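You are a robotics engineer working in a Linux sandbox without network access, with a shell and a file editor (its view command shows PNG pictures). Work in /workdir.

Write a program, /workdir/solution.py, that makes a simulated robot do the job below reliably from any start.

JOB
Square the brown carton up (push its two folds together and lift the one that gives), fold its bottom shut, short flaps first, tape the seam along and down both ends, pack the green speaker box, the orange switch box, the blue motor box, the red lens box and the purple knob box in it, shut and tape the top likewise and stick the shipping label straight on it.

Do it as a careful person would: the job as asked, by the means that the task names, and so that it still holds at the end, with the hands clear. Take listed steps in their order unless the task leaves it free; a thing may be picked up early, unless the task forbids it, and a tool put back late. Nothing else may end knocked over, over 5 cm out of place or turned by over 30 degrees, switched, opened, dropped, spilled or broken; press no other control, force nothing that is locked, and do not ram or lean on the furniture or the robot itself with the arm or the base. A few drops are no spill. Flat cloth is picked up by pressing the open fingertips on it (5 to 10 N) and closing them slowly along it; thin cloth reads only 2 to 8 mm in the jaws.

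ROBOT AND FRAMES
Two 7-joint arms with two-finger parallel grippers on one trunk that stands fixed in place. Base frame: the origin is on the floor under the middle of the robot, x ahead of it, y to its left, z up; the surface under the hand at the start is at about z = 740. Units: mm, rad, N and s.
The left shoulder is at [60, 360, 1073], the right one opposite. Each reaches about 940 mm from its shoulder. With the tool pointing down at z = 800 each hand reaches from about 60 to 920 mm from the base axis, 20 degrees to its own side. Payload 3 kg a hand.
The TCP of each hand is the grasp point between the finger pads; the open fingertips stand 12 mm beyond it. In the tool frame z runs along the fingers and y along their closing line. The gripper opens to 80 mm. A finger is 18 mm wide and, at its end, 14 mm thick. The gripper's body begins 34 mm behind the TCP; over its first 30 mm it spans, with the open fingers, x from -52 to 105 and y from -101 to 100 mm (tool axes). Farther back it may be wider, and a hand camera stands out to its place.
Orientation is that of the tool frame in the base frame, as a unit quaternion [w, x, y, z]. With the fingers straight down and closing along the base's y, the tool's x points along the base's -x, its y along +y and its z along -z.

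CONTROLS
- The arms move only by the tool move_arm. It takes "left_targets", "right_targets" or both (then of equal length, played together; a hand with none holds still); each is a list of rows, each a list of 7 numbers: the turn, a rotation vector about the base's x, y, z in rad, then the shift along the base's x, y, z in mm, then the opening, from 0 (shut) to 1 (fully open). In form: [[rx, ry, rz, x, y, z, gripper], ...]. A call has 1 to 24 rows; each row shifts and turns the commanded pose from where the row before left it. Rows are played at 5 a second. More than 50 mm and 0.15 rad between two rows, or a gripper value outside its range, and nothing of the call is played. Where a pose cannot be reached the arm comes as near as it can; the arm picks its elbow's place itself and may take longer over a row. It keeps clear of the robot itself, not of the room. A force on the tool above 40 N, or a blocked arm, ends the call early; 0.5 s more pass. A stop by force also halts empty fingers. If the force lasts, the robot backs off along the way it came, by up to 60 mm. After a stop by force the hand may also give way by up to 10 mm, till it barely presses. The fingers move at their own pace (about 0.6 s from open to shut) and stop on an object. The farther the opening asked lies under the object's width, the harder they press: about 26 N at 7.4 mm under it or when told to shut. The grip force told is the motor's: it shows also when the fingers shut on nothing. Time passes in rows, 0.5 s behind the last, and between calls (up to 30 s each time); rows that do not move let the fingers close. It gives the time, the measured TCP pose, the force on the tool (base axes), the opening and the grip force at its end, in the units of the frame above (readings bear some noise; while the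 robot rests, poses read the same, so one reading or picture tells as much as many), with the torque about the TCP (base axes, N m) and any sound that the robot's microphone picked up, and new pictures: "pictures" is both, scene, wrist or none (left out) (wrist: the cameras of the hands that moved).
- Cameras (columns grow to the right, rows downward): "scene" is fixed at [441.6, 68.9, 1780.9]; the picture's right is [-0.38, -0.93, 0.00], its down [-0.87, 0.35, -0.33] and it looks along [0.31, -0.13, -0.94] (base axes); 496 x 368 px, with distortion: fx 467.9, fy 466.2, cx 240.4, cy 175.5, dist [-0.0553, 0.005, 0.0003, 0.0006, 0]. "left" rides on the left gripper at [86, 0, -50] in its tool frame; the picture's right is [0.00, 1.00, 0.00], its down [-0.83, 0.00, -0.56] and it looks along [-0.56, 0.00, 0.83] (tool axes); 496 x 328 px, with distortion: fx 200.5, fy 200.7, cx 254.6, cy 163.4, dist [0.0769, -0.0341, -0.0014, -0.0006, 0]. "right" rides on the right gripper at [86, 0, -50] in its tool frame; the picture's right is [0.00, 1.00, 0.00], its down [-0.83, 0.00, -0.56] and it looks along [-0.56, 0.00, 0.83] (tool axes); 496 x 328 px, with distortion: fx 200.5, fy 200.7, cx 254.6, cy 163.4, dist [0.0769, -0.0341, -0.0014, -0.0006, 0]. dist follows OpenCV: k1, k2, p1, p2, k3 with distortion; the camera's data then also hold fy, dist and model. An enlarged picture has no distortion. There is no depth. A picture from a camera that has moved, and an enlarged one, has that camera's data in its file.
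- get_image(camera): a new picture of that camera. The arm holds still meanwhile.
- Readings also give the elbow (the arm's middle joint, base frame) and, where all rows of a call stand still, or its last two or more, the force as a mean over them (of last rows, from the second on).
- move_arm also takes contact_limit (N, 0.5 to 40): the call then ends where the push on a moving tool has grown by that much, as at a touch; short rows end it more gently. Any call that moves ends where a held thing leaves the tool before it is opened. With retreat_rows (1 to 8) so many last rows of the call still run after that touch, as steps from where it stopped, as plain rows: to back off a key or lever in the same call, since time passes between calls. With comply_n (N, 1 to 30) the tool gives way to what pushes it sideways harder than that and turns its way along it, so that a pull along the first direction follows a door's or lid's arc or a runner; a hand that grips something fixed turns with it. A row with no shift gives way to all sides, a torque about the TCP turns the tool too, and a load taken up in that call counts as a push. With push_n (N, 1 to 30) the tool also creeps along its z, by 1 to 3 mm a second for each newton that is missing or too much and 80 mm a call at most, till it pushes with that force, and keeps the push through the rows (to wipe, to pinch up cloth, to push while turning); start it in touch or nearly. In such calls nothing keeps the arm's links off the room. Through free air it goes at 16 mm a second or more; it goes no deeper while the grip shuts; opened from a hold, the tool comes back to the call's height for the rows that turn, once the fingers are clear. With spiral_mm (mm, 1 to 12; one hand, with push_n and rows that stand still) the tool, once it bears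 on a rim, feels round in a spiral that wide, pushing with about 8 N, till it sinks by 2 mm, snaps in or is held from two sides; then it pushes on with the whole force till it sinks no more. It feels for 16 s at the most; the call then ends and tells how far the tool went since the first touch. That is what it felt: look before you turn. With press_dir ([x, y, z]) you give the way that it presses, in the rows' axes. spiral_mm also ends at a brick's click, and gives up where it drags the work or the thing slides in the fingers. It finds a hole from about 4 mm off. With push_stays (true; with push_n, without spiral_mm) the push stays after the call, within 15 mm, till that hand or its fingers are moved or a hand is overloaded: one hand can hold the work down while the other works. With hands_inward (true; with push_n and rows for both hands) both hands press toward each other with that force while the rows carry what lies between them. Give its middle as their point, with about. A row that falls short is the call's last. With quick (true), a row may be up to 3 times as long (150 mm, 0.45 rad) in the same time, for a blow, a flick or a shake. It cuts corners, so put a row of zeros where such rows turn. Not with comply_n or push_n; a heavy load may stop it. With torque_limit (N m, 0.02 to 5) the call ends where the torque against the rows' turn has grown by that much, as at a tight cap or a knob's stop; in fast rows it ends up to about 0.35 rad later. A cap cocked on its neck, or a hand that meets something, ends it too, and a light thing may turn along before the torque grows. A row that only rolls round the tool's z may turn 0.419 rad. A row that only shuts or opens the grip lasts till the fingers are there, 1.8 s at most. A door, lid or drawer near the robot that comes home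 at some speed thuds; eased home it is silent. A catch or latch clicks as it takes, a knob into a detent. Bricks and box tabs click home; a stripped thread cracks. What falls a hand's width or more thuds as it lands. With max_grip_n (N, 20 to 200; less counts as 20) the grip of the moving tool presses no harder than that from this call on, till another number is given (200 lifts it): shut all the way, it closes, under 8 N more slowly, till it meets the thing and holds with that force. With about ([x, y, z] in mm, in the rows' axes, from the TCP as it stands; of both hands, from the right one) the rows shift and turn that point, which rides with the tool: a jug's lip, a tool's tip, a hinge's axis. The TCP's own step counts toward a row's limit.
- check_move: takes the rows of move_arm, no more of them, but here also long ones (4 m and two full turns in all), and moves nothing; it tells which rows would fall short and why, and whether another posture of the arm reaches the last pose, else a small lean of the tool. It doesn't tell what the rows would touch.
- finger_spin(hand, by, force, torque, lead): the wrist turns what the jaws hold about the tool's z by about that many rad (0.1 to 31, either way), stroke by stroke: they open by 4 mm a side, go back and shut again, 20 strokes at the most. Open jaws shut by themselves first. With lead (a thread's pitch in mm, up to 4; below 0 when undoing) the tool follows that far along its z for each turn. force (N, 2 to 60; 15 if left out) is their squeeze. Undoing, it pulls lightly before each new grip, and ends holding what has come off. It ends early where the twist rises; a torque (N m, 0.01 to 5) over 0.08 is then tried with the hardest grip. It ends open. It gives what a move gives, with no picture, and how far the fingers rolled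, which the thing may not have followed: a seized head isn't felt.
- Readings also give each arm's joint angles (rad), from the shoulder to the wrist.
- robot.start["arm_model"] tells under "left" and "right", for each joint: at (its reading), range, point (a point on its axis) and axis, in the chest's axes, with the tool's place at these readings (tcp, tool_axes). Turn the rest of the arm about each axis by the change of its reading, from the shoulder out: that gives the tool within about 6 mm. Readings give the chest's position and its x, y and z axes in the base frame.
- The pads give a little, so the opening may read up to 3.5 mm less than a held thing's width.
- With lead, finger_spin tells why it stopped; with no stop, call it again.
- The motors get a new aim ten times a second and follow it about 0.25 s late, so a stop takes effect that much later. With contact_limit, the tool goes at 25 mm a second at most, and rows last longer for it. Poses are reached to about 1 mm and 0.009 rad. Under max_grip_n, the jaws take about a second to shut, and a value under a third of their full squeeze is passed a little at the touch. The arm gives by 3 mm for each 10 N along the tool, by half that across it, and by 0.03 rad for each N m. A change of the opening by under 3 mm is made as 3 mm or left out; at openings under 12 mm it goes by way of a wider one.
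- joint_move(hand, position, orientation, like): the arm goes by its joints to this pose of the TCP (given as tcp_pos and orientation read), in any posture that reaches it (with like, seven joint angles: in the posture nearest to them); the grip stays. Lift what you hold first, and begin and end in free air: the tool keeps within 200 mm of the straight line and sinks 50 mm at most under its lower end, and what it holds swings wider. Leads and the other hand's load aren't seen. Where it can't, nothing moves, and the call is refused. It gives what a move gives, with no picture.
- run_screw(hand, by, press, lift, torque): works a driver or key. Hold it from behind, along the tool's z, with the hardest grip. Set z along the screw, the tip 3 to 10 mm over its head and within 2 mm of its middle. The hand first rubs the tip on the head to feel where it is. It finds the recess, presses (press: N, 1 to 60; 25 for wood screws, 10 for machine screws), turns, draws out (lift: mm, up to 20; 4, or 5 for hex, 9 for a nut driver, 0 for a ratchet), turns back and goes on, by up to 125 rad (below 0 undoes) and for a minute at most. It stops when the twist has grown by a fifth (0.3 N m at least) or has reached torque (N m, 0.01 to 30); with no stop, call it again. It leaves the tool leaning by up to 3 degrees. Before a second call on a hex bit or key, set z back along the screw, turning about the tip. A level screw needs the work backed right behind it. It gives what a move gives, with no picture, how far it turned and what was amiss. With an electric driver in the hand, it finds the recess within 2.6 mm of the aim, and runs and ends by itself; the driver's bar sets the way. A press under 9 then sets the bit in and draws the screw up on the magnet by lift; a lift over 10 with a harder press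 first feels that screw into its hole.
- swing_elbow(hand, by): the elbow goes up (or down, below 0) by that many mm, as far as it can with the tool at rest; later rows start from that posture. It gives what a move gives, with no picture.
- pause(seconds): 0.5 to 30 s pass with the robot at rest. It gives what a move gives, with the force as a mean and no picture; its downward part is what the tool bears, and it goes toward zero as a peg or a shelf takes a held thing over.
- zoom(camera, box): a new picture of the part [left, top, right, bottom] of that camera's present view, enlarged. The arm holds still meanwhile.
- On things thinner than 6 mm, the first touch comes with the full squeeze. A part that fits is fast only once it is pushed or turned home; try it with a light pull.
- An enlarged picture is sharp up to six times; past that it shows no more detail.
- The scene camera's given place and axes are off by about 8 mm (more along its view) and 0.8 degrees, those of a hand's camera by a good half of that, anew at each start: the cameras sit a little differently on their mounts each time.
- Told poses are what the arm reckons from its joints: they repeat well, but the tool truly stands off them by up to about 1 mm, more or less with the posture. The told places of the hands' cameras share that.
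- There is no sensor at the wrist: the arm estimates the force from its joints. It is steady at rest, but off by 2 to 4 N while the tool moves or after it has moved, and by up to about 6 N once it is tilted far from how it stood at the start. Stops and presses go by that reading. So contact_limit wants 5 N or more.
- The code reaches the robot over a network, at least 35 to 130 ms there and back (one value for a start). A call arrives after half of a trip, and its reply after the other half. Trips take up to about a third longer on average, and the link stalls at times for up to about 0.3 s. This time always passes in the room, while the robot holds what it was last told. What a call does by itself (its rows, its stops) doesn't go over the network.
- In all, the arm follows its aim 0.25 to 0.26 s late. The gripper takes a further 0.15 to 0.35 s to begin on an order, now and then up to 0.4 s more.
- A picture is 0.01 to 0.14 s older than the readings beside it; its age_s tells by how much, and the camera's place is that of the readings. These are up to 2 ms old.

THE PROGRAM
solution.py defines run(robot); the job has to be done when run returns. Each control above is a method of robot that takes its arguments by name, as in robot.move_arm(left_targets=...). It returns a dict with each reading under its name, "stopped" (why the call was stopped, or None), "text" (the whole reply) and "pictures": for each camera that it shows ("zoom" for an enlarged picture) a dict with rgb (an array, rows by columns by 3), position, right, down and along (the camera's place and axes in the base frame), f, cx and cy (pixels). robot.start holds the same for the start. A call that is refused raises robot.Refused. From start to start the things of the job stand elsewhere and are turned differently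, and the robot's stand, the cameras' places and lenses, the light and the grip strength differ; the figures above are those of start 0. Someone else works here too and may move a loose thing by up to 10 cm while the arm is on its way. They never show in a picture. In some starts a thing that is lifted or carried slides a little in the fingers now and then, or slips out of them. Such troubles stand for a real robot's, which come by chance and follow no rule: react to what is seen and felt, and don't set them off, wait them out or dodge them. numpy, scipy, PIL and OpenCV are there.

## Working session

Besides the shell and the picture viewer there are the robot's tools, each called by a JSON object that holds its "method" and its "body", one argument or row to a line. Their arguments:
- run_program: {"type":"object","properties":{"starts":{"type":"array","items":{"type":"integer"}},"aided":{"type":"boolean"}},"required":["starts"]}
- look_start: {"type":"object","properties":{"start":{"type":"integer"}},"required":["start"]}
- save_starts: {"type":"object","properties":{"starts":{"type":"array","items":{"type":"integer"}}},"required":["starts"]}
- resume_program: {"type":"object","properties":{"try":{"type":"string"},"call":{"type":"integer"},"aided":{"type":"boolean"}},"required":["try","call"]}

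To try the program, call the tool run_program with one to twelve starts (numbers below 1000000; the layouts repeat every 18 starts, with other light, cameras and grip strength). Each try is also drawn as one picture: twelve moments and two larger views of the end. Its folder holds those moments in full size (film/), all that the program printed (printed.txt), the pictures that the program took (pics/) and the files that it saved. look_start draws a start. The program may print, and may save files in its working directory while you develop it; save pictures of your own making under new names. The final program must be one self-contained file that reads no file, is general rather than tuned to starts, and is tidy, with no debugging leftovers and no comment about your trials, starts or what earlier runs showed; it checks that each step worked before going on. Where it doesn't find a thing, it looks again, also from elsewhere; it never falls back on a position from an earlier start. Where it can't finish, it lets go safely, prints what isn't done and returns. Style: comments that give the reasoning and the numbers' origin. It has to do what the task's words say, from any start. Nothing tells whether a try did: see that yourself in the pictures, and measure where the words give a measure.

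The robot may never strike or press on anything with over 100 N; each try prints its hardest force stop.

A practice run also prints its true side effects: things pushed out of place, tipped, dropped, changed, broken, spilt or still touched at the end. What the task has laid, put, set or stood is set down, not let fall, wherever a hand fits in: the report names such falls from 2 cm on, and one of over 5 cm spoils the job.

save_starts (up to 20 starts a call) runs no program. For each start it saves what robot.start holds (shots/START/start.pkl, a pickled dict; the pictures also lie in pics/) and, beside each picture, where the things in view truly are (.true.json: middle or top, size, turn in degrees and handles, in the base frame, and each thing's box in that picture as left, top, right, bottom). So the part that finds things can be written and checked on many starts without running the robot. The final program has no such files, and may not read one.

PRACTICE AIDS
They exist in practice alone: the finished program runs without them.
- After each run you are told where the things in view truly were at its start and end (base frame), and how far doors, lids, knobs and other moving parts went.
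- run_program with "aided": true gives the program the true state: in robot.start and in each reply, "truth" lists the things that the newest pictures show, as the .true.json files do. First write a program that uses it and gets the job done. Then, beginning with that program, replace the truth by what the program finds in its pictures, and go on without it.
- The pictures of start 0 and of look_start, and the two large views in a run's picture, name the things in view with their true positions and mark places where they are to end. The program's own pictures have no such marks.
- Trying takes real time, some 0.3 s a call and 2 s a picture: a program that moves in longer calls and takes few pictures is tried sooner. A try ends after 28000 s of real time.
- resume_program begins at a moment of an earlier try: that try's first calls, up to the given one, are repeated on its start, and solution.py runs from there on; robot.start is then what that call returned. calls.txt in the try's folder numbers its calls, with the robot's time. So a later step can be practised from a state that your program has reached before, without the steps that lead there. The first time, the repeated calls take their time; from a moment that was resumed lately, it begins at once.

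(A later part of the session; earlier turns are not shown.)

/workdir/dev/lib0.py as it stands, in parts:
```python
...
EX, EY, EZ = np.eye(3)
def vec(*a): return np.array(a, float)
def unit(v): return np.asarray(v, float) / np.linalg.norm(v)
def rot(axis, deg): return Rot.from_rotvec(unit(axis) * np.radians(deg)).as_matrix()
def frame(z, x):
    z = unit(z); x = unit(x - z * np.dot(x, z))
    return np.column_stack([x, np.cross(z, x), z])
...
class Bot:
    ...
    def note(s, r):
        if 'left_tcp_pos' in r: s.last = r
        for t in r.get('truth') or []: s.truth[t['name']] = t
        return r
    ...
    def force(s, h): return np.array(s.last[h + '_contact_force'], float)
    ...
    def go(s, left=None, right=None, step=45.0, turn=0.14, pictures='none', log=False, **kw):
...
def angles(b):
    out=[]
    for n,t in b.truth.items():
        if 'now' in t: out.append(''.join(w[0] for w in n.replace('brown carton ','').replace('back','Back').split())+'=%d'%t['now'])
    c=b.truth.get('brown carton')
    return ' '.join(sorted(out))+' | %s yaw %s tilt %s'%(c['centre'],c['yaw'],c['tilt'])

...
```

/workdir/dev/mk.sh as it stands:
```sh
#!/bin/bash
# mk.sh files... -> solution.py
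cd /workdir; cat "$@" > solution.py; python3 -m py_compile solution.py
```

View /workdir/start0/pics/000_scene.png

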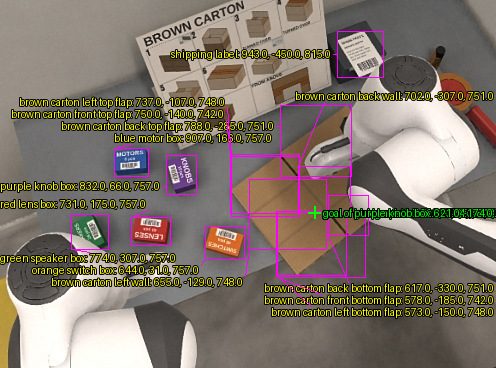

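```bash
cd /workdir; ls tmp runs/012_start12 runs/012_start12/* pics; cat shots/12/pics/*scene*.true.json | python3 -c "
import json,sys
d=json.load(sys.stdin)
for t in (d if isinstance(d,list) else d.get('things',d)): print(t)
"
```

```text
runs/012_start12/calls.txt
runs/012_start12/film.png
runs/012_start12/printed.txt
runs/012_start12/solution.py

pics:

runs/012_start12:
calls.txt
film
film.png
pics
printed.txt
solution.py

runs/012_start12/film:
00_0s.png
01_7s.png
02_7s.png
03_13s.png
04_18s.png
05_22s.png
06_22s.png
07_28s.png
08_33s.png
09_34s.png
10_34s.png
11_34s.png

runs/012_start12/pics:
016_scene.json
016_scene.png
025_scene.json
025_scene.png

tmp:
m.png
mont.py
sheet.py
sheet0.png
sheet1.png
t.py
top.py
{'name': 'brown carton', 'centre': [700.0, 65.0, 742.0], 'size': [220.0, 101.0, 4.0], 'yaw': -90.0, 'tilt': 0, 'foot_top_z': [740.0, 743.0]}
{'name': 'green speaker box', 'centre': [649.0, 310.0, 757.0], 'size': [75.0, 50.0, 34.0], 'yaw': -117.0, 'tilt': 0, 'foot_top_z': [740.0, 774.0], 'box': [194, 192, 222, 214]}
{'name': 'brown carton inside', 'top': [655.0, 65.0, 818.0], 'size': [208.0, 138.0], 'yaw': -90.0}
{'name': 'orange switch box', 'centre': [640.0, 418.0, 757.0], 'size': [75.0, 50.0, 34.0], 'yaw': 77.0, 'tilt': 0, 'foot_top_z': [740.0, 774.0], 'box': [163, 213, 195, 240]}
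{'name': 'blue motor box', 'centre': [837.0, 366.0, 757.0], 'size': [75.0, 50.0, 34.0], 'yaw': 125.0, 'tilt': 0, 'foot_top_z': [740.0, 774.0], 'box': [145, 150, 172, 180]}
{'name': 'red lens box', 'centre': [758.0, 228.0, 757.0], 'size': [75.0, 50.0, 34.0], 'yaw': -175.0, 'tilt': 0, 'foot_top_z': [740.0, 774.0], 'box': [196, 145, 225, 176]}
{'name': 'purple knob box', 'centre': [539.0, 319.0, 757.0], 'size': [75.0, 50.0, 34.0], 'yaw': 87.0, 'tilt': 0, 'foot_top_z': [740.0, 774.0], 'box': [211, 226, 224, 237]}
{'name': 'shipping label', 'centre': [870.0, -245.0, 815.0], 'size': [76.0, 114.0, 0.0], 'yaw': -90.0, 'tilt': 0, 'foot_top_z': [814.0, 816.0], 'box': [290, 33, 330, 68]}
{'name': 'brown carton back bottom flap', 'centre': [611.0, -85.0, 751.0], 'handles': [[581.0, -121.0, 751.0]], 'moves': 'turns', 'axis': [0.0, -1.0, 0.0], 'pivot': [649.0, -85.0, 751.0], 'now': 0.0, 'shut_open': [90.0, 0.0], 'box': [285, 116, 351, 170]}
{'name': 'brown carton back wall', 'centre': [700.0, -85.0, 751.0], 'moves': 'turns', 'axis': [-1.0, 0.0, 0.0], 'pivot': [700.0, -195.0, 749.0], 'now': 178.0, 'shut_open': [90.0, 0.0], 'box': [264, 93, 338, 153]}
{'name': 'brown carton back top flap', 'centre': [789.0, -85.0, 751.0], 'handles': [[819.0, -85.0, 751.0]], 'moves': 'turns', 'axis': [0.0, 1.0, 0.0], 'pivot': [751.0, -85.0, 751.0], 'now': 0.0, 'shut_open': [90.0, 0.0], 'box': [251, 78, 317, 128]}
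{'name': 'brown carton front bottom flap', 'centre': [611.0, 65.0, 742.0], 'handles': [[581.0, 101.0, 742.0]], 'moves': 'turns', 'axis': [0.0, 1.0, 0.0], 'pivot': [649.0, 65.0, 742.0], 'now': 0.0, 'shut_open': [90.0, 0.0], 'box': [246, 152, 315, 190]}
{'name': 'brown carton left bottom flap', 'centre': [615.0, 100.0, 748.0], 'handles': [[585.0, 76.0, 749.0]], 'moves': 'turns', 'axis': [0.0, -1.0, 0.03], 'pivot': [653.0, 100.0, 748.0], 'now': 0.0, 'shut_open': [90.0, 0.0], 'box': [245, 152, 297, 189]}
{'name': 'brown carton left wall', 'centre': [700.0, 100.0, 748.0], 'moves': 'turns', 'axis': [-1.0, 0.0, 0.0], 'pivot': [700.0, 25.0, 749.0], 'now': 2.0, 'shut_open': [90.0, 0.0], 'box': [226, 129, 283, 178]}
{'name': 'brown carton front top flap', 'centre': [789.0, 65.0, 742.0], 'handles': [[819.0, 65.0, 742.0]], 'moves': 'turns', 'axis': [0.0, -1.0, 0.0], 'pivot': [751.0, 65.0, 742.0], 'now': 0.0, 'shut_open': [90.0, 0.0], 'box': [213, 112, 264, 153]}
{'name': 'brown carton left top flap', 'centre': [785.0, 100.0, 748.0], 'handles': [[815.0, 100.0, 748.0]], 'moves': 'turns', 'axis': [0.0, 1.0, -0.03], 'pivot': [747.0, 100.0, 748.0], 'now': 0.0, 'shut_open': [90.0, 0.0], 'box': [214, 112, 264, 154]}
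```

```bash
cd /workdir; for r in 010_start1 011_start12; do echo == $r; sed -n '/^def run/,$p' runs/$r/solution.py | sed -n '20,70p'; cat runs/$r/printed.txt; done; cat tmp/mont.py
```

```text
== 010_start1
 R [ 699.8 -172.1  891.1] [-3.3 -7.   3.1] L [699.8 136.  754. ] [-0.4  5.4 -1.1] Bbf=0 Bw=112 ftf=0 lbf=0 ltf=0 lw=67 rbf=0 rtf=0 | [687.0, 10.0, 743.0] yaw -86.0 tilt 1 
left off R [ 699.5 -169.2  889.6] [-2.4 -1.1 -0.5] L [692.4 233.4 904.6] [ 0.2  0.4 -0.2] Bbf=0 Btf=0 Bw=162 ftf=0 lbf=0 ltf=0 lw=17 rbf=0 rtf=0 | [690.0, 87.0, 763.0] yaw -82.0 tilt 11 
right off R [ 703.  -215.9  918.5] [0.4 0.5 1.8] L [692.7 234.1 904.2] [0.3 0.3 0.7] Bbf=0 Btf=0 Bw=162 fbf=1 ftf=1 lbf=0 ltf=0 lw=17 rbf=0 rtf=0 | [690.0, 87.0, 764.0] yaw -82.0 tilt 12 
 R [ 702.6 -216.8  918.5] [ 1.  -0.2  1.8] L [692.5 234.3 904.3] [ 0.2 -0.2  0.9] Bbf=0 Btf=0 Bw=162 fbf=1 ftf=1 lbf=0 ltf=0 lw=17 rbf=0 rtf=0 | [690.0, 87.0, 764.0] yaw -82.0 tilt 12 
 R [ 702.6 -216.8  918.4] [ 1.  -0.3  1.8] L [692.5 234.3 904.4] [ 0.2 -0.3  0.8] Bbf=0 Btf=0 Bw=162 fbf=1 ftf=1 lbf=0 ltf=0 lw=17 rbf=0 rtf=0 | [690.0, 87.0, 764.0] yaw -82.0 tilt 12 
{'name': 'brown carton back bottom flap', 'centre': [623.0, -74.0, 782.0], 'handles': [[599.0, -113.0, 775.0]], 'moves': 'turns', 'axis': [0.14, -0.97, -0.2], 'pivot': [661.0, -69.0, 782.0], 'now': 0.0, 'shut_open': [90.0, 0.0]}
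{'name': 'brown carton back wall', 'centre': [711.0, -62.0, 782.0], 'moves': 'turns', 'axis': [-0.99, -0.14, 0.0], 'pivot': [726.0, -168.0, 758.0], 'now': 162.9, 'shut_open': [90.0, 0.0]}
 R [611.2 -73.1 798.3] [-1.6 -2.   0.6] L [692.5 234.5 904.4] [ 0.6 -0.2  0.8] Bbf=0 Btf=0 Bw=164 fbf=1 ftf=1 lbf=0 ltf=0 lw=16 rbf=0 rtf=0 | [690.0, 87.0, 764.0] yaw -82.0 tilt 12 
5 R [611.4 -73.  785.3] [-3.9 -0.9  1. ] L [692.4 234.2 904.4] [ 0.2 -0.2  0.7] Bbf=0 Btf=0 Bw=168 fbf=0 ftf=1 lbf=0 ltf=0 lw=11 rbf=0 rtf=0 | [690.0, 87.0, 764.0] yaw -82.0 tilt 12 
-5 R [611.5 -72.4 776.8] [-6.7  0.1  4.7] L [692.3 234.3 904.5] [ 0.2 -0.1  0.7] Bbf=0 Btf=0 Bw=174 fbf=0 ftf=1 lbf=0 ltf=0 lw=5 rbf=0 rtf=0 | [690.0, 87.0, 765.0] yaw -82.0 tilt 8 
-15 R [611.7 -72.4 772.1] [-5.6 -0.9 14.6] L [692.2 234.2 904.7] [0.3 0.1 0.7] Bbf=0 Btf=0 Bw=178 fbf=0 ftf=0 lbf=0 ltf=0 lw=2 rbf=0 rtf=0 | [690.0, 86.0, 767.0] yaw -82.0 tilt 7 
-25 R [611.8 -72.1 771.5] [-13.1  -5.2  35.9] L [691.8 234.1 905.1] [ 0.5 -0.1  0.6] Bbf=0 Btf=0 Bw=178 fbf=0 ftf=0 lbf=0 ltf=0 lw=2 rbf=0 rtf=0 | [691.0, 86.0, 767.0] yaw -82.0 tilt 7 
 R [611.1 -73.9 840.4] [-2.  -1.8  0.8] L [692.4 234.  904.5] [ 0.4 -0.1 -0.3] Bbf=0 Btf=0 Bw=169 fbf=0 ftf=0 lbf=0 ltf=0 lw=10 rbf=0 rtf=0 | [690.0, 85.0, 763.0] yaw -82.0 tilt 11 
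== 011_start12
        for th in ths:
            a,bb=C(th,F); r.append((a-RR@KR,RR)); l.append((bb-RL@KL,RL))
        b.go(left=l,right=r,pictures=pic); show('%d'%ths[-1])
    arc([2,2],14,RR,RL,KL); arc([3,4,6,8,11,14,17,20,24],18,RR,RL,KL);arc([24,24],12,RR,RL,KL)
    # swing the left hand round, camera inward, rolling on its corner
    a,bb=C(24,12); way=[]
    for k in range(1,13):
        R=rot(EZ,90*k/12)@R0
        way.append((bb+w*9-R@vec(9,-14,12),R))
    b.go(left=way); show('turned'); print(b.ori('left')[:,0]@u)
    RL0=b.cmd['left'][1]
    def pose(th,F):
        be=np.interp(th,[24,60,100,130,150],[0,45,70,88,90]); s=np.interp(th,[24,50,85,150],[0,0,60,75])
        R=rot(w,-be)@RL0; r=np.radians(th); e=u*np.cos(r)+EZ*np.sin(r); n=-u*np.sin(r)+EZ*np.cos(r)
        A=L(-110,3.5); P=A+e*s+n*3.5; Cc=L(110,3.5)+e*150
        d=unit(Cc-P)
        tip=P+d*F*0.5
        # leading corner of the fingertip
        p=tip-R@vec(7,0,11)+w*23
        low=(p+R@vec(-9,0,12))[2]
        if low<741.5: p[2]+=741.5-low
        return (p,R),(Cc-d*F*0.5+EZ-RR@KR,RR)
    def arc2(ths,F,pic='none'):
        W=[pose(t,F) for t in ths]
        b.go(left=[x[0] for x in W],right=[x[1] for x in W],pictures=pic); show('%d'%ths[-1])
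    arc2([27,30,34,38,42,46,50],9)
    arc2([54,58,62,66,70],8,'scene')
    arc2([74,78,82,86,90],8,'scene')
    b.note(robot.pause(seconds=2)); show('pause')
    for th in (85,80,75,70,65,60):
        arc2([th,th],3)
2 [  1.6 -11.   -0.2] [ 0.5 11.2  1.9] [2.0] [701.0, 65.0, 742.0] -90.0 0 None
24 [  1.2 -11.2   2.4] [ 0.7 14.6  2.2] [24.2] [701.0, 64.0, 742.0] -90.0 0 None
24 [ 1.4 -7.4 -0.1] [1.1 9.4 1.7] [24.1] [701.0, 64.0, 742.0] -90.0 0 None
turned [ 1.5 -8.6  1.6] [ 1.4 11.7  2.1] [24.1] [712.0, 63.0, 742.0] -93.0 0 None
0.999998002225521
50 [ 2.8 -5.7  2.4] [-0.7  2.6 11. ] [54.9] [730.0, 61.0, 749.0] -98.0 4 None
70 [ 1.9 -2.8  4.3] [-0.1 11.2  8.9] [83.1] [729.0, 57.0, 763.0] -99.0 11 None
90 [ 0.7 -1.7  2.2] [-1.5  0.9  0.4] [106.8] [723.0, 63.0, 775.0] -100.0 17 None
pause [ 0.8 -1.4  2. ] [-1.5  1.4  0.6] [106.7] [723.0, 63.0, 774.0] -100.0 17 None
85 [ 1.5  0.1 -1.9] [-1.   1.6  0.6] [101.6] [722.0, 60.0, 773.0] -101.0 16 None
80 [-1.7 -0.2  2.5] [-1.4  2.6  2. ] [96.3] [723.0, 56.0, 769.0] -101.0 14 None
75 [ 0.2 -2.3  4.2] [-3.5  4.9  5.4] [90.1] [723.0, 55.0, 765.0] -100.0 12 None
70 [-0.7 -0.9  5.2] [-4.8  6.3 13.7] [84.1] [724.0, 54.0, 762.0] -100.0 10 None
65 [-1.8 -1.7  7.6] [-6.1  4.6 19. ] [77.7] [724.0, 54.0, 759.0] -100.0 9 None
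60 [-2.2 -3.1  8.4] [-8.1 -0.4 24.8] [70.8] [725.0, 53.0, 757.0] -100.0 7 None
import sys,numpy as np,cv2,os
from PIL import Image
# usage: mont.py out cols files...
out=sys.argv[1]; cols=int(sys.argv[2]); fs=sys.argv[3:]
sc=float(os.environ.get('SC','1'))
ims=[]
for f in fs:
    im=np.array(Image.open(f).convert('RGB'))
    if sc!=1: im=cv2.resize(im,None,fx=sc,fy=sc,interpolation=cv2.INTER_AREA if sc<1 else cv2.INTER_CUBIC)
    im=im.copy()
    cv2.putText(im,os.path.basename(f)[:-4],(3,14),0,0.5,(0,0,0),3)
    cv2.putText(im,os.path.basename(f)[:-4],(3,14),0,0.5,(255,255,0),1)
    ims.append(im)
H=max(i.shape[0] for i in ims);W=max(i.shape[1] for i in ims)
rows=(len(ims)+cols-1)//cols
M=np.zeros((rows*H,cols*W,3),np.uint8)
for k,i in enumerate(ims):
    M[k//cols*H:k//cols*H+i.shape[0],k%cols*W:k%cols*W+i.shape[1]]=i
Image.fromarray(M).save(out)
```

```bash
cd /workdir; for r in 009_start1; do echo == $r; sed -n '/^def run/,$p' runs/$r/solution.py | sed -n '1,70p'; cat runs/$r/printed.txt; done; cat runs/012_start12/printed.txt | cut -c1-200
```

```text
== 009_start1
def run(robot):
    b=Bot(robot)
    t=b.truth['brown carton']; c=vec(*t['centre'][:2],740); u=rot(EZ,t['yaw'])@EX; w=np.cross(EZ,u)
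    def show(tag):
        T=b.truth
        print(tag,'%5.1f %5.1f'%((b.pos('right')-c)@u,b.pos('right')[2]-740),'L %5.1f %5.1f'%((b.pos('left')-c)@u,b.pos('left')[2]-740),b.force('right'),b.force('left'),[T[k]['now'] for k in T if 'left wall' in k],T['brown carton']['centre'],T['brown carton']['tilt'],b.last['stopped'])
    R0=frame(-EZ,-w)
    L=lambda a,z: c+u*a+EZ*z
    RL=rot(w,-2)@R0; RR=rot(w,-10)@R0
    KL=vec(0,-14,12); KR=vec(0,14,12)
    RR=rot(w,10)@R0
    print(RR[:,2]@u)
    b.go(left=[(L(-130,100),RL,0.0)],right=[(L(290,100),RR,0.0)])
    b.go(left=[(L(-116,7)-RL@KL,RL),(L(-111,1.8)-RL@KL,RL)],right=[(L(266,14)-RR@KR,RR),(L(261,9.5)-RR@KR,RR)],pictures='scene')
    def C(th,F):
        r=np.radians(th); p=vec(110+150*np.cos(r),3.5+150*np.sin(r)); d=unit(p-vec(-110,3.5))
        p=p-d*F*0.5+vec(0,1)
        return L(*p),L(-110+F*0.5*d[0],1.8)
    def arc(ths,F,RR,RL,KL,pic='none'):
        l=[];r=[]
        for th in ths:
            a,bb=C(th,F); r.append((a-RR@KR,RR)); l.append((bb-RL@KL,RL))
        b.go(left=l,right=r,pictures=pic); show('%d'%ths[-1])
    arc([2,2],14,RR,RL,KL); arc([3,4,6,8],20,RR,RL,KL); arc([11,14,17],15,RR,RL,KL); arc([20,24],10,RR,RL,KL);arc([24,24],6,RR,RL,KL,'scene')
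    # swing the left hand round
    a,bb=C(24,6); way=[]
    for k in range(1,13):
        ph=np.radians(90*k/12); R=rot(EZ,-90*k/12)@R0
        ext=14*np.cos(ph)+9*np.sin(ph)
        way.append((bb-u*ext+EZ*12,R))
    b.go(left=way); show('turned'); print(b.ori('left')[:,0]@u)
    RL=b.cmd['left'][1]; KL=vec(-9,0,12)
    arc([28,32,36,40],6,RR,RL,KL); arc([44,48],6,RR,RL,KL,'scene')
    RL=rot(w,-15)@RL; print(RL[:,2]@u); KL=vec(-9,0,15)
    arc([50,54,58,62,66],6,RR,RL,KL,'scene')
    for th in (60,54,48,42,36,30):
        arc([th],2,RR,RL,KL)
-0.17364817766693033
2 273.8  18.9 L -122.1  14.3 [ 0.9 -9.1  1.5] [ 0.6 10.   0.8] [2.0] [701.0, 14.0, 742.0] 0 None
8 271.6  34.5 L -121.7  14.3 [ -2.6 -14.9   1.7] [ 0.6 14.5  1.2] [7.8] [701.0, 14.0, 742.0] 0 None
17 267.7  56.9 L -122.1  14.3 [ -2.2 -11.8  -0.1] [ 0.9 12.   0.7] [14.8] [701.0, 14.0, 743.0] 1 None
24 263.2  74.2 L -123.5  14.0 [ -4.5 -10.7   1. ] [0.5 9.9 0.9] [17.0] [701.0, 15.0, 747.0] 3 None
24 263.0  74.1 L -124.0  14.0 [-4.5 -8.5  0.4] [0.9 7.3 0.5] [17.9] [701.0, 15.0, 746.0] 2 None
turned 263.7  74.0 L -120.2  14.4 [-2.3 -9.2  1.6] [0.8 9.5 2. ] [18.2] [686.0, 15.0, 746.0] 2 None
-0.9999799941582944
40 240.9 109.9 L -118.8  14.2 [-1.6 -6.4  3.6] [-0.3  6.8  1.2] [39.9] [686.0, 12.0, 742.0] 0 None
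48 226.2 125.5 L -118.7  14.0 [-1.6 -4.9  2.1] [0.2 6.2 0.6] [48.3] [686.0, 12.0, 742.0] 0 None
0.25881904510252074
66 187.3 151.3 L -120.7  14.0 [-3.3 -7.   3.1] [-0.4  5.4 -1.1] [67.5] [687.0, 10.0, 743.0] 1 None
60 201.6 143.7 L -120.6  13.9 [-0.9 -2.6  2.5] [-0.9  2.   0.1] [61.0] [687.0, 11.0, 743.0] 1 None
54 214.2 135.4 L -121.0  13.9 [-1.5 -4.   2.7] [-0.4  2.  -0.7] [54.9] [687.0, 11.0, 743.0] 0 None
48 226.3 125.4 L -121.2  13.9 [-1.7 -3.9  2.4] [-0.9  2.5  0.4] [48.8] [686.0, 12.0, 743.0] 0 None
42 237.1 114.4 L -121.1  13.9 [ 0.2 -2.5  2.4] [-1.7  3.1  1.7] [42.8] [686.0, 12.0, 742.0] 0 None
36 247.0 101.9 L -121.6  14.0 [-2.4 -1.   2.7] [-0.2  1.7 -0.2] [36.6] [686.0, 13.0, 742.0] 0 None
30 255.7  88.5 L -121.7  13.9 [-2.3 -3.1  1.6] [-0.8  2.1 -0.1] [30.3] [685.0, 13.0, 742.0] 0 None
 R [700.9 -57.9 903.8] [ 0.8 -1.4  2. ] L [723.1 187.2 804.2] [-1.5  1.4  0.6] Bbf=0 Btf=0 Bw=73 fbf=1 ftf=0 lbf=0 ltf=0 lw=106 | [723.0, 63.0, 774.0] yaw -100.0 tilt 17 
off R [ 689.5 -115.7  942.3] [ 2.4  1.5 -2.1] L [732.6 246.3 804.1] [-2.1 -2.6  1.9] Bbf=0 Btf=0 Bw=131 fbf=1 ftf=0 lbf=0 ltf=0 lw=48 | [704.0, 86.0, 742.0] yaw -111.0 tilt 0 
off R [ 689.7 -115.9  942. ] [ 3.3  1.5 -1.1] L [ 740.6  295.5 1004.3] [-1.9 -2.6  3.3] Bbf=0 Btf=0 Bw=131 fbf=1 ftf=0 lbf=0 ltf=0 lw=48 rbf=0 | [704.0, 86.0, 742.0] yaw -111.0 tilt 0 
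 R [ 689.7 -115.9  942.1] [ 3.3  1.4 -1. ] L [ 740.6  295.3 1003.9] [-2.  -2.4  3.5] Bbf=0 Btf=0 Bw=131 fbf=1 ftf=0 lbf=0 ltf=0 lw=48 rbf=0 | [704.0, 86.0, 742.0] yaw -111.0 tilt 0 
 R [574.6  31.  874.6] [-0.1 -0.9 -1.2] L [ 741.4  296.  1003.5] [-1.1 -1.3  3. ] Bbf=0 Btf=0 Bw=131 fbf=1 ftf=0 lbf=0 ltf=0 lw=48 rbf=0 | [704.0, 86.0, 742.0] yaw -111.0 tilt 0 
5 R [574.3  30.9 862.5] [-0.1  0.4  0.5] L [ 741.2  295.6 1003.9] [-1.1 -1.6  2.9] Bbf=2 Btf=0 Bw=136 fbf=1 ftf=0 lbf=0 ltf=0 lw=44 rbf=0 | [709.0, 91.0, 742.0] yaw -112.0 tilt 0 
-5 R [574.3  30.5 852.1] [-0.4 -0.4  3.3] L [ 741.2  295.6 1003.9] [-1.1 -1.6  2.9] Bbf=2 Btf=0 Bw=141 fbf=1 ftf=0 lbf=0 ltf=0 lw=38 rbf=0 | [712.0, 94.0, 742.0] yaw -113.0 tilt 0 
-15 R [574.3  30.4 841.6] [ 1.1  0.6 -0.7] L [ 741.2  295.7 1003.8] [-1.2 -1.6  2.9] Bbf=1 Btf=0 Bw=146 fbf=1 ftf=0 lbf=0 ltf=0 lw=33 rbf=0 | [714.0, 96.0, 742.0] yaw -114.0 tilt 0 
-25 R [574.3  30.7 832.1] [1.3 0.3 0.7] L [ 741.3  295.6 1003.8] [-1.  -1.6  2.8] Bbf=1 Btf=0 Bw=150 fbf=1 ftf=0 lbf=0 ltf=0 lw=29 rbf=0 | [715.0, 96.0, 742.0] yaw -114.0 tilt 0 
 R [574.7  30.8 916.6] [ 1.3  0.4 -1.7] L [ 741.3  295.7 1003.8] [-0.4 -1.1  2.4] Bbf=1 Btf=0 Bw=149 fbf=1 ftf=0 lbf=0 ltf=0 lw=30 rbf=0 | [715.0, 96.0, 742.0] yaw -114.0 tilt 0 
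brown carton [715.0, 96.0, 742.0] None None
brown carton inside None None None
brown carton left wall [734.0, 139.0, 783.0] [707.0, 79.0, 820.0] 30.5
brown carton left bottom flap [656.0, 173.0, 783.0] [691.0, 158.0, 783.0] 0.0
brown carton back wall [663.0, -22.0, 822.0] [618.0, -123.0, 820.0] 149.5
brown carton left top flap [811.0, 104.0, 783.0] [777.0, 120.0, 783.0] 0.0
brown carton front bottom flap [634.0, 132.0, 742.0] [669.0, 117.0, 742.0] 1.1
brown carton back top flap [744.0, -58.0, 822.0] [709.0, -42.0, 822.0] 0.0
brown carton back bottom flap [582.0, 14.0, 821.0] [617.0, -1.0, 822.0] 1.6
brown carton front top flap [796.0, 60.0, 742.0] [761.0, 76.0, 742.0] 0.4
brown carton right bottom flap [566.0, -30.0, 780.0] [601.0, -45.0, 780.0] -0.7
```

```bash
cd /workdir; cat > tmp/t.py <<'E'
import json,glob,numpy as np
for s in range(18):
    T={}
    for f in glob.glob(f'shots/{s}/pics/*.true.json'):
        d=json.load(open(f))
        for t in (d if isinstance(d,list) else d.get('things',d)): T[t['name']]=t
    c=T.get('brown carton')
    o='%2d carton %s %4d'%(s,c['centre'][:2],c['yaw']) if c else '%2d none'%s
    bs=sorted([t['centre'][:2] for n,t in T.items() if n.endswith('box')],key=lambda p:p[1])
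    o+=' boxes '+' '.join('(%d,%d)'%tuple(p) for p in bs)
    for n in T:
        if 'gun' in n or 'label' in n: o+=' %s (%d,%d) %d'%(n[:4],*T[n]['centre'][:2],T[n]['yaw'])
    print(o)
E
python3 tmp/t.py; ls tmp/sheet*.png; cat tmp/top.py
```

```text
 0 carton [664.0, -163.0]  -75 boxes (644,31) (832,66) (907,166) (731,175) (774,307) ship (943,-450) -88
 1 carton [700.0, 15.0]  -90 boxes (797,166) (620,202) (566,315) (828,326) (712,330) ship (870,-295) -90
 2 carton [737.0, -64.0]  -94 boxes (591,173) (834,213) (706,217) (561,273) (719,319) ship (908,-352) -80
 3 carton [660.0, -35.0]  -92 boxes (651,144) (786,170) (630,250) (777,283) (625,378) ship (887,-343) -88
 4 carton [695.0, -23.0]  -91 boxes (765,206) (569,240) (686,258) (800,323) (627,381) ship (931,-307) -87
 5 carton [694.0, -45.0]  -95 boxes (692,162) (584,207) (702,268) (821,277) (600,322) ship (897,-354) -86
 6 carton [686.0, -33.0] -107 boxes (583,169) (745,174) (706,276) (889,310) (676,410) ship (870,-295) -90
 7 carton [672.0, 37.0]  -91 boxes (733,201) (613,223) (602,334) (868,366) (712,387) ship (894,-304) -87
 8 carton [707.0, -70.0] -105 boxes (795,105) (592,164) (842,260) (718,331) (590,340) ship (907,-381) -91
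 9 carton [682.0, -68.0]  -77 boxes (834,114) (717,139) (624,160) (859,228) (755,339) ship (947,-366) -105
10 carton [672.0, -103.0] -100 boxes (576,96) (740,98) (868,183) (562,209) (682,228) ship (907,-422) -94
11 carton [671.0, -11.0]  -84 boxes (729,189) (822,241) (598,265) (740,351) (605,402) ship (904,-318) -104
12 carton [700.0, 65.0]  -90 boxes (758,228) (649,310) (539,319) (837,366) (640,418) ship (870,-245) -90
13 carton [739.0, -133.0] -100 boxes (760,55) (642,131) (903,185) (794,196) (679,335) ship (947,-395) -90
14 carton [701.0, -19.0] -104 boxes (806,150) (706,162) (809,262) (720,312) (634,316) ship (870,-295) -90 red  (674,-456) 10 labe (896,-295) -90
15 carton [707.0, -33.0]  -87 boxes (571,127) (766,157) (598,234) (774,277) (708,387) ship (915,-356) -108
16 carton [656.0, -82.0]  -99 boxes (756,99) (635,120) (918,186) (585,264) (746,335) ship (925,-417) -97
17 carton [693.0, -176.0]  -98 boxes (555,66) (646,73) (809,165) (586,236) (684,242) ship (930,-463) -115
tmp/sheet0.png
tmp/sheet1.png
import pickle,sys,numpy as np,cv2
from PIL import Image
def proj(pic,P):
    d=P-pic['position']; z=d@pic['along']; x=d@pic['right']/z; y=d@pic['down']/z
    k=pic.get('dist',np.zeros(5)); r2=x*x+y*y; s=1+k[0]*r2+k[1]*r2*r2
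    xd=x*s+2*k[2]*x*y+k[3]*(r2+2*x*x); yd=y*s+k[2]*(r2+2*y*y)+2*k[3]*x*y
    bad=(z<=0)|(r2>2.6)
    return np.where(bad,-1,pic['f']*xd+pic['cx']),np.where(bad,-1,pic.get('fy',pic['f'])*yd+pic['cy'])
ims=[]
for s in range(18):
    d=pickle.load(open(f'shots/{s}/start.pkl','rb')); pic=d['pictures']['scene']
    X,Y=np.meshgrid(np.arange(1150,400,-3.),np.arange(650,-800,-3.),indexing='ij')
    u,v=proj(pic,np.stack([X,Y,0*X+740],-1))
    im=cv2.remap(pic['rgb'],u.astype('f4'),v.astype('f4'),cv2.INTER_LINEAR)
    for x in (500,700,900): cv2.line(im,(0,int((1150-x)/3)),(500,int((1150-x)/3)),(255,255,0),1)
    for y in (300,0,-300): cv2.line(im,(int((650-y)/3),0),(int((650-y)/3),300),(255,255,0),1)
    cv2.putText(im,str(s),(5,25),0,0.9,(255,0,0),2); ims.append(im)
Image.fromarray(np.vstack([np.hstack(ims[i*3:i*3+3]) for i in range(6)])).save('tmp/m.png')
```

```bash
cd /workdir; cat > dev/e8.py <<'E'
def run(robot):
    b=Bot(robot)
    t=b.truth['brown carton']; c=vec(*t['centre'][:2],740); u=rot(EZ,t['yaw'])@EX; w=np.cross(EZ,u)
    def show(tag):
        T=b.truth
        print(tag,b.force('right'),b.force('left'),[T[k]['now'] for k in T if 'left wall' in k],T['brown carton']['centre'],T['brown carton']['yaw'],T['brown carton']['tilt'],b.last['stopped'])
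    R0=frame(-EZ,-w)
    L=lambda a,z: c+u*a+EZ*z
    RL=rot(w,-2)@R0
    KL=vec(0,-14,12); KR=vec(0,14,12)
    RR=rot(w,10)@R0
    b.go(left=[(L(-130,100),RL,0.0)],right=[(L(290,100),RR,0.0)])
    b.go(left=[(L(-116,7)-RL@KL,RL),(L(-111,1.8)-RL@KL,RL)],right=[(L(266,14)-RR@KR,RR),(L(261,9.5)-RR@KR,RR)],pictures='scene')
    def C(th,F):
        r=np.radians(th); p=vec(110+150*np.cos(r),3.5+150*np.sin(r)); d=unit(p-vec(-110,3.5))
        p=p-d*F*0.5+vec(0,1)
        return L(*p),L(-110+F*0.5*d[0],1.8)
    def arc(ths,F,RR,RL,KL,pic='none'):
        l=[];r=[]
        for th in ths:
            a,bb=C(th,F); r.append((a-RR@KR,RR)); l.append((bb-RL@KL,RL))
        b.go(left=l,right=r,pictures=pic); show('%d'%ths[-1])
    arc([2,2],14,RR,RL,KL); arc([3,4,6,8,11,14,17,20,24],18,RR,RL,KL);arc([24,24],7,RR,RL,KL)
    a,bb=C(24,7); way=[]
    for k in range(1,13):
        ph=np.radians(90*k/12); R=rot(EZ,-90*k/12)@R0
        ext=14*np.cos(ph)+9*np.sin(ph)
        # the corner rolls along the fold: follow it so that the carton stays
        K=vec(-9,-14,12)
        way.append((bb+R0@vec(-9,0,0)-R@K,R))
    b.go(left=way); show('turned')
    RL=b.cmd['left'][1]; KL=vec(-9,-14,12)-RL.T@R0@vec(-9,0,0)
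    arc([28,32,36,40,44,48],6,RR,RL,KL)
    RL=rot(w,-10)@RL; KL=KL+vec(0,0,2)
    arc([50,54,58,60],6,RR,RL,KL,'scene')
    def P(th,d,ub=110):
        r=np.radians(th); return (L(ub+(150-d)*np.cos(r),4.5+(150-d)*np.sin(r))-RR@KR,RR)
    b.go(right=[P(61,4),P(61,4)]); show('pressed')
    p=b.cmd['left'][0]
    b.go(left=[(p-u*5,None),(p-u*5,None)]); show('left 5')
    b.go(left=[(p-u*15+EZ*10,None),(p-u*60+EZ*70,None),(p-u*120+EZ*220,None)]); show('left off')
    for a in (70,80,90,100,110):
        b.go(right=[P(x,4) for x in (a-6,a-3,a)]); show(a)
    for a in (100,90,80,70):
        b.go(right=[P(x,0) for x in (a+6,a+3,a)]); show(a)
E
dev/mk.sh dev/lib0.py dev/e8.py
```

```text
(no output)
```

{"method": "run_program", "body": {
  "starts": [12],
  "aided": true
}}

```text
start 12: the program ran to its end; ended at 29 s after 20 calls; force stops 0; side effects: none; picture: runs/016_start12/film.png
truly, at the start (base frame, mm): brown carton middle [700.0, 65.0, 742.0], turned -90.0 degrees; green speaker box middle [649.0, 310.0, 757.0], turned -117.0 degrees; brown carton inside top [655.0, 65.0, 818.0], turned -90.0 degrees; orange switch box middle [640.0, 418.0, 757.0], turned 77.0 degrees; blue motor box middle [837.0, 366.0, 757.0], turned 125.0 degrees; red lens box middle [758.0, 228.0, 757.0], turned -175.0 degrees; purple knob box middle [539.0, 319.0, 757.0], turned 87.0 degrees; shipping label middle [870.0, -245.0, 815.0], turned -90.0 degrees; brown carton back bottom flap middle [611.0, -85.0, 751.0], turned to 0.0 degrees (shut 90.0, open 0.0); brown carton back wall middle [700.0, -85.0, 751.0], turned to 178.0 degrees (shut 90.0, open 0.0); brown carton back top flap middle [789.0, -85.0, 751.0], turned to 0.0 degrees (shut 90.0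, open 0.0); brown carton front bottom flap middle [611.0, 65.0, 742.0], turned to 0.0 degrees (shut 90.0, open 0.0); brown carton left bottom flap middle [615.0, 100.0, 748.0], turned to 0.0 degrees (shut 90.0, open 0.0); brown carton left wall middle [700.0, 100.0, 748.0], turned to 2.0 degrees (shut 90.0, open 0.0); brown carton front top flap middle [789.0, 65.0, 742.0], turned to 0.0 degrees (shut 90.0, open 0.0); brown carton left top flap middle [785.0, 100.0, 748.0], turned to 0.0 degrees (shut 90.0, open 0.0)
truly, at the end (base frame, mm): brown carton middle [702.0, 180.0, 742.0], turned -91.0 degrees; green speaker box middle [646.0, 336.0, 757.0], turned -113.0 degrees; brown carton inside top [658.0, 180.0, 818.0], turned -91.0 degrees; orange switch box middle [640.0, 418.0, 757.0], turned 77.0 degrees; blue motor box middle [837.0, 367.0, 757.0], turned 125.0 degrees; red lens box middle [789.0, 315.0, 757.0], turned 179.0 degrees; purple knob box middle [539.0, 319.0, 757.0], turned 87.0 degrees; shipping label middle [870.0, -245.0, 815.0], turned -90.0 degrees; brown carton right wall middle [700.0, -2.0, 766.0], turned to 18.8 degrees (shut 90.0, open 0.0); brown carton back wall middle [701.0, 38.0, 794.0], turned to 161.2 degrees (shut 90.0, open 0.0); brown carton right top flap middle [785.0, -3.0, 766.0], turned to -0.0 degrees (shut 90.0, open 0.0); brown carton right bottom flap middle [615.0, -1.0, 766.0], turned to -0.0 degrees (shut 90.0, open 0.0); brown carton back top flap middle [790.0, 37.0, 794.0], turned to 0.0 degrees (shut 90.0, open 0.0); brown carton back bottom flap middle [612.0, 39.0, 794.0], turned to 0.0 degrees (shut 90.0, open 0.0); brown carton left wall middle [703.0, 219.0, 770.0], turned to 18.8 degrees (shut 90.0,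 open 0.0); brown carton left top flap middle [788.0, 218.0, 769.0], turned to 0.9 degrees (shut 90.0, open 0.0)
truly, parts that move: brown carton back bottom flap turns from 90 (shut) to 0 (open) degrees: 0 at the start, 0 to 0 on the way, 0 at the end; brown carton back wall turns from 90 (shut) to 0 (open) degrees: 178 at the start, 116.9 to 178 on the way, 161.2 at the end; brown carton back top flap turns from 90 (shut) to 0 (open) degrees: 0 at the start, 0 to 0 on the way, 0 at the end; brown carton front bottom flap turns from 90 (shut) to 0 (open) degrees: 0 at the start, 0 to 0 on the way, 0 at the end; brown carton left bottom flap turns from 90 (shut) to 0 (open) degrees: 0 at the start, 0 to 0 on the way, 0 at the end; brown carton left wall turns from 90 (shut) to 0 (open) degrees: 2 at the start, 2 to 63.1 on the way, 18.8 at the end; brown carton front top flap turns from 90 (shut) to 0 (open) degrees: 0 at the start, 0 to 0.1 on the way, 0.1 at the end; brown carton left top flap turns from 90 (shut) to 0 (open) degrees: 0 at the start, 0 to 0.9 on the way, 0.9 at the end
2 [ 1.9 -8.1 -0.6] [ 0.3 10.7  1.3] [2.0] [701.0, 64.0, 742.0] -90.0 0 None
24 [  0.9 -11.1   1.9] [ 1.  13.2  1.3] [23.7] [701.0, 64.0, 742.0] -90.0 0 None
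24 [ 2.4 -4.7 -1.4] [0.3 6.1 1.3] [23.8] [700.0, 64.0, 742.0] -90.0 0 None
turned [ 2.  -5.3 -0.7] [-1.8  6.4  2.1] [23.4] [702.0, 64.0, 742.0] -90.0 0 None
48 [ 0.8 -4.5  0.8] [-0.8  5.   0.6] [48.4] [701.0, 63.0, 742.0] -90.0 0 None
60 [ 1.4 -4.4  1.7] [-1.5  7.   0.4] [61.1] [701.0, 62.0, 743.0] -90.0 1 None
pressed [ 0.1 -5.9  4.2] [-1.6  7.   0.5] [61.4] [701.0, 62.0, 743.0] -90.0 1 None
left 5 [ 1.  -3.5  4.8] [-1.1  2.3  1.9] [60.4] [701.0, 65.0, 742.0] -90.0 0 None
left off [ 2.2 -1.1 -0.1] [ 0.9 -0.7  0.9] [40.6] [699.0, 97.0, 752.0] -90.0 5 None
70 [ 1.7 -0.1 -0.1] [ 0.2 -0.4  0.9] [39.9] [700.0, 115.0, 756.0] -90.0 7 None
80 [-0.2 -0.1 -0.8] [ 0.2 -0.5  1.3] [39.5] [701.0, 137.0, 758.0] -90.0 9 None
90 [ 2.1 -1.4  0.2] [ 0.1 -0.4  1.3] [42.9] [702.0, 157.0, 757.0] -91.0 8 None
100 [ 3.  -2.4  1.5] [ 0.1 -0.5  1.3] [46.5] [702.0, 179.0, 754.0] -91.0 6 None
110 [ 0.6 -2.6  0.3] [ 0.2 -0.5  1.3] [63.1] [702.0, 179.0, 743.0] -91.0 1 None
100 [ 1.3  1.6 -0.5] [-0.2 -0.4  1.2] [44.7] [702.0, 181.0, 757.0] -91.0 8 None
90 [ 1.9  1.6 -0.5] [-0.1 -0.4  1.3] [18.8] [702.0, 180.0, 742.0] -91.0 0 None
80 [ 1.4  1.4 -1.9] [-0.2 -0.4  1.2] [18.8] [702.0, 180.0, 742.0] -91.0 0 None
70 [ 0.5  2.2 -0.4] [-0.2 -0.5  1.1] [18.8] [702.0, 180.0, 742.0] -91.0 0 None
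```

```bash
cd /workdir; python3 - <<'E'
s=open('dev/e8.py').read()
s=s[:s.index("    RL=rot(w,-10)@RL")]
s+='''    RL0=RL; K=vec(-9,-14,12); side=R0@vec(-9,0,0)
    def pose(ph,d=0):
        r=np.radians(ph); be=max(0,ph-49); rb=np.radians(be)
        sh=np.interp(ph,[48,52,72],[0,50,140])
        h=max(1.8+10*np.sin(rb),106*np.sin(rb)-61*np.cos(rb)+5)
        R=rot(w,-be)@RL0
        ua=-110+sh+220-np.sqrt(220**2-h*h)+np.interp(ph,[48,90],[2.5,-1.5])
        dd=np.interp(ph,[48,70],[3,1])+d
        return (L(ua,h)+side-R@K,R),(L(110+sh+(150-dd)*np.cos(r),4.5+(150-dd)*np.sin(r))-RR@KR,RR)
    def arc2(ths,d=0,pic='none'):
        W=[pose(t,d) for t in ths]
        b.go(left=[x[0] for x in W],right=[x[1] for x in W],pictures=pic,step=15); show('%d'%ths[-1])
    arc2([49,50,51,52,56,60]); arc2([64,68,72]); arc2([76,80,84]); arc2([88,92,95],2,'scene'); arc2([95,95],4)
    p=b.cmd['left'][0]
    b.go(left=[(p-u*4-EZ*2,None),(p-u*8-EZ*3,None),(p-u*8-EZ*3,None)]); show('left 8')
    b.go(left=[(p-u*15+EZ*5,None),(p-u*60+EZ*70,None),(p-u*120+EZ*220,None)]); show('left off')
    P=lambda x,d:pose(x,d)[1]
    for a in (105,115,125,135):
        b.go(right=[P(x,3) for x in (a-7,a-3,a)]); show(a)
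    for a in (125,115,105,95,85,75):
        b.go(right=[P(x,1 if a>100 else -1) for x in (a+7,a+3,a)]); show(a)
'''
open('dev/e9.py','w').write(s)
E
dev/mk.sh dev/lib0.py dev/e9.py
```

```text
(no output)
```

{"method": "run_program", "body": {
  "starts": [12],
  "aided": true
}}

```text
start 12: the program ran to its end; ended at 35 s after 24 calls; force stops 1, the hardest at 40 N; side effects: wj carton right is still touched; picture: runs/017_start12/film.png
truly, at the start (base frame, mm): brown carton middle [700.0, 65.0, 742.0], turned -90.0 degrees; green speaker box middle [649.0, 310.0, 757.0], turned -117.0 degrees; brown carton inside top [655.0, 65.0, 818.0], turned -90.0 degrees; orange switch box middle [640.0, 418.0, 757.0], turned 77.0 degrees; blue motor box middle [837.0, 366.0, 757.0], turned 125.0 degrees; red lens box middle [758.0, 228.0, 757.0], turned -175.0 degrees; purple knob box middle [539.0, 319.0, 757.0], turned 87.0 degrees; shipping label middle [870.0, -245.0, 815.0], turned -90.0 degrees; brown carton back bottom flap middle [611.0, -85.0, 751.0], turned to 0.0 degrees (shut 90.0, open 0.0); brown carton back wall middle [700.0, -85.0, 751.0], turned to 178.0 degrees (shut 90.0, open 0.0); brown carton back top flap middle [789.0, -85.0, 751.0], turned to 0.0 degrees (shut 90.0, open 0.0); brown carton front bottom flap middle [611.0, 65.0, 742.0], turned to 0.0 degrees (shut 90.0, open 0.0); brown carton left bottom flap middle [615.0, 100.0, 748.0], turned to 0.0 degrees (shut 90.0, open 0.0); brown carton left wall middle [700.0, 100.0, 748.0], turned to 2.0 degrees (shut 90.0, open 0.0); brown carton front top flap middle [789.0, 65.0, 742.0], turned to 0.0 degrees (shut 90.0, open 0.0); brown carton left top flap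 middle [785.0, 100.0, 748.0], turned to 0.0 degrees (shut 90.0, open 0.0)
truly, at the end (base frame, mm): brown carton middle [700.0, -80.0, 742.0], turned -90.0 degrees; green speaker box middle [649.0, 310.0, 757.0], turned -117.0 degrees; brown carton inside top [656.0, -80.0, 819.0], turned -90.0 degrees; orange switch box middle [640.0, 418.0, 757.0], turned 77.0 degrees; blue motor box middle [837.0, 366.0, 757.0], turned 125.0 degrees; red lens box middle [778.0, 223.0, 757.0], turned -166.0 degrees; purple knob box middle [539.0, 319.0, 757.0], turned 87.0 degrees; shipping label middle [870.0, -245.0, 815.0], turned -90.0 degrees; brown carton right wall middle [700.0, -208.0, 817.0], turned to 77.7 degrees (shut 90.0, open 0.0); brown carton right bottom flap middle [615.0, -208.0, 817.0], turned to -0.0 degrees (shut 90.0, open 0.0); brown carton right top flap middle [785.0, -207.0, 817.0], turned to 2.8 degrees (shut 90.0, open 0.0); brown carton back wall middle [701.0, -112.0, 892.0], turned to 102.3 degrees (shut 90.0, open 0.0); brown carton back bottom flap middle [612.0, -112.0, 893.0], turned to 0.0 degrees (shut 90.0, open 0.0); brown carton back top flap middle [790.0, -113.0, 892.0], turned to 0.0 degrees (shut 90.0, open 0.0); red tape gun middle [674.0, -406.0, 769.0], turned 10.0 degrees; label feeder middle [896.0, -245.0, 777.0], turned -90.0 degrees
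truly, parts that move: brown carton back bottom flap turns from 90 (shut) to 0 (open) degrees: 0 at the start, 0 to 0 on the way, 0 at the end; brown carton back wall turns from 90 (shut) to 0 (open) degrees: 178 at the start, 45 to 178 on the way, 102.3 at the end; brown carton back top flap turns from 90 (shut) to 0 (open) degrees: 0 at the start, 0 to 0 on the way, 0 at the end; brown carton front bottom flap turns from 90 (shut) to 0 (open) degrees: 0 at the start, 0 to 0.2 on the way, 0.2 at the end; brown carton left bottom flap turns from 90 (shut) to 0 (open) degrees: 0 at the start, 0 to 0 on the way, 0 at the end; brown carton left wall turns from 90 (shut) to 0 (open) degrees: 2 at the start, 2 to 135 on the way, 87.4 at the end; brown carton front top flap turns from 90 (shut) to 0 (open) degrees: 0 at the start, 0 to 0.7 on the way, 0.7 at the end; brown carton left top flap turns from 90 (shut) to 0 (open) degrees: 0 at the start, 0 to 0 on the way, 0 at the end
2 [ 1.9 -7.6 -0.3] [ 0.8 10.5  1. ] [2.0] [700.0, 64.0, 742.0] -90.0 0 None
24 [  3.  -11.5   2. ] [ 0.9 12.7  1.1] [23.9] [701.0, 64.0, 742.0] -90.0 0 None
24 [ 2.4 -4.2 -1.6] [1.1 5.8 1.2] [23.8] [700.0, 64.0, 742.0] -90.0 0 None
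turned [ 1.9 -4.  -1.8] [-1.3  5.3  1. ] [23.6] [701.0, 64.0, 742.0] -90.0 0 None
48 [ 0.8 -4.4  0.6] [-1.3  4.7  0.3] [48.5] [701.0, 63.0, 742.0] -90.0 0 None
60 [-0.2 -2.9  1.7] [0.9 5.9 0.1] [60.6] [701.0, -23.0, 743.0] -90.0 1 None
72 [ 1.1 -1.2  1.9] [0.3 3.5 2.4] [58.9] [699.0, -40.0, 745.0] -90.0 2 stopped in row 4 (left hand): the force on the tool passed its limit at 40 N (the readings are from after the stop); the commanded pose is now the measured one
84 [-0.3 -2.   1.9] [1.1 0.5 2.5] [84.3] [701.0, -76.0, 742.0] -90.0 0 None
95 [-0.5 -4.7  2.4] [-3.7 10.8  5. ] [99.1] [700.0, -86.0, 742.0] -90.0 0 None
95 [ 1.1 -0.2  4. ] [-1.3  3.6  1.7] [99.2] [700.0, -86.0, 742.0] -90.0 0 None
left 8 [1.5 0.4 3.8] [-1.4 -2.2  2.3] [99.4] [700.0, -86.0, 742.0] -90.0 0 None
left off [2.5 0.1 3.5] [-1.  -0.3  1.3] [99.4] [700.0, -86.0, 742.0] -90.0 0 None
105 [ 2.4 -0.5  2.2] [-0.9 -0.1  1.7] [109.2] [700.0, -86.0, 742.0] -90.0 0 None
115 [2.8 1.4 2.2] [-1.1 -0.3  2.1] [119.1] [700.0, -86.0, 742.0] -90.0 0 None
125 [0.8 0.3 1.1] [-1.  -0.4  1.9] [128.8] [700.0, -85.0, 742.0] -91.0 0 None
135 [ 1.5 -6.   7.6] [-0.9 -0.5  1.7] [135.0] [701.0, -80.0, 742.0] -91.0 0 None
125 [-0.2  3.1  1.6] [-1.  -0.6  1.7] [127.6] [700.0, -80.0, 742.0] -91.0 0 None
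115 [0.2 2.8 3.1] [-0.9 -0.6  1.6] [117.6] [701.0, -80.0, 742.0] -91.0 0 None
105 [-0.8  2.4  3.5] [-1.1 -1.1  1.7] [107.7] [701.0, -80.0, 742.0] -91.0 0 None
95 [ 1.1 -0.2  2. ] [-1.2 -1.   1.7] [97.5] [701.0, -80.0, 742.0] -91.0 0 None
85 [0.7 1.  1.7] [-1.2 -1.   1.6] [87.4] [701.0, -80.0, 742.0] -91.0 0 None
75 [-0.6  0.3  3.7] [-1.2 -1.1  1.7] [87.4] [700.0, -80.0, 742.0] -90.0 0 None
```

```bash
cd /workdir; cut -c1-120 runs/017_start12/calls.txt | tail -12; cat > dev/e10.py <<'E'
def run(robot):
    b=Bot(robot)
    u=-EY; w=EX; c=vec(700,-80,740)
    def show(tag):
        T=b.truth
        print(tag,b.force('right'),angles(b),b.last['stopped'])
    L=lambda a,z: c+u*a+EZ*z
    KR=vec(0,14,12); RR=rot(w,10)@frame(-EZ,-w)
    def P(ph,d):
        r=np.radians(ph); return (L(110+(150-d)*np.cos(r),4.5+(150-d)*np.sin(r))-RR@KR,RR)
    b.note(robot.get_image(camera='scene'))
    for top in (135,150,160):
        b.go(right=[P(x,1) for x in np.arange(100,top+1,5)],pictures='scene'); show(top)
        for a in range(top-15,70,-15):
            b.go(right=[P(x,-1) for x in (a+10,a+5,a)]); show(a)
        b.go(right=[P(a,-6),P(a,-15),P(a,-15),P(a,-15)],pictures='scene'); show('off')
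        b.note(robot.pause(seconds=10)); show('10 s')
        b.go(right=[P(70,-15),P(70,1),P(80,1),P(90,1)])
E
dev/mk.sh dev/lib0.py dev/e10.py
```

```text
13 20.8 s move_arm
14 22.8 s move_arm
15 24.0 s move_arm
16 25.2 s move_arm
17 26.4 s move_arm
18 27.6 s move_arm
19 28.7 s move_arm
20 29.9 s move_arm
21 31.1 s move_arm
22 32.2 s move_arm
23 33.4 s move_arm
24 34.5 s move_arm
```

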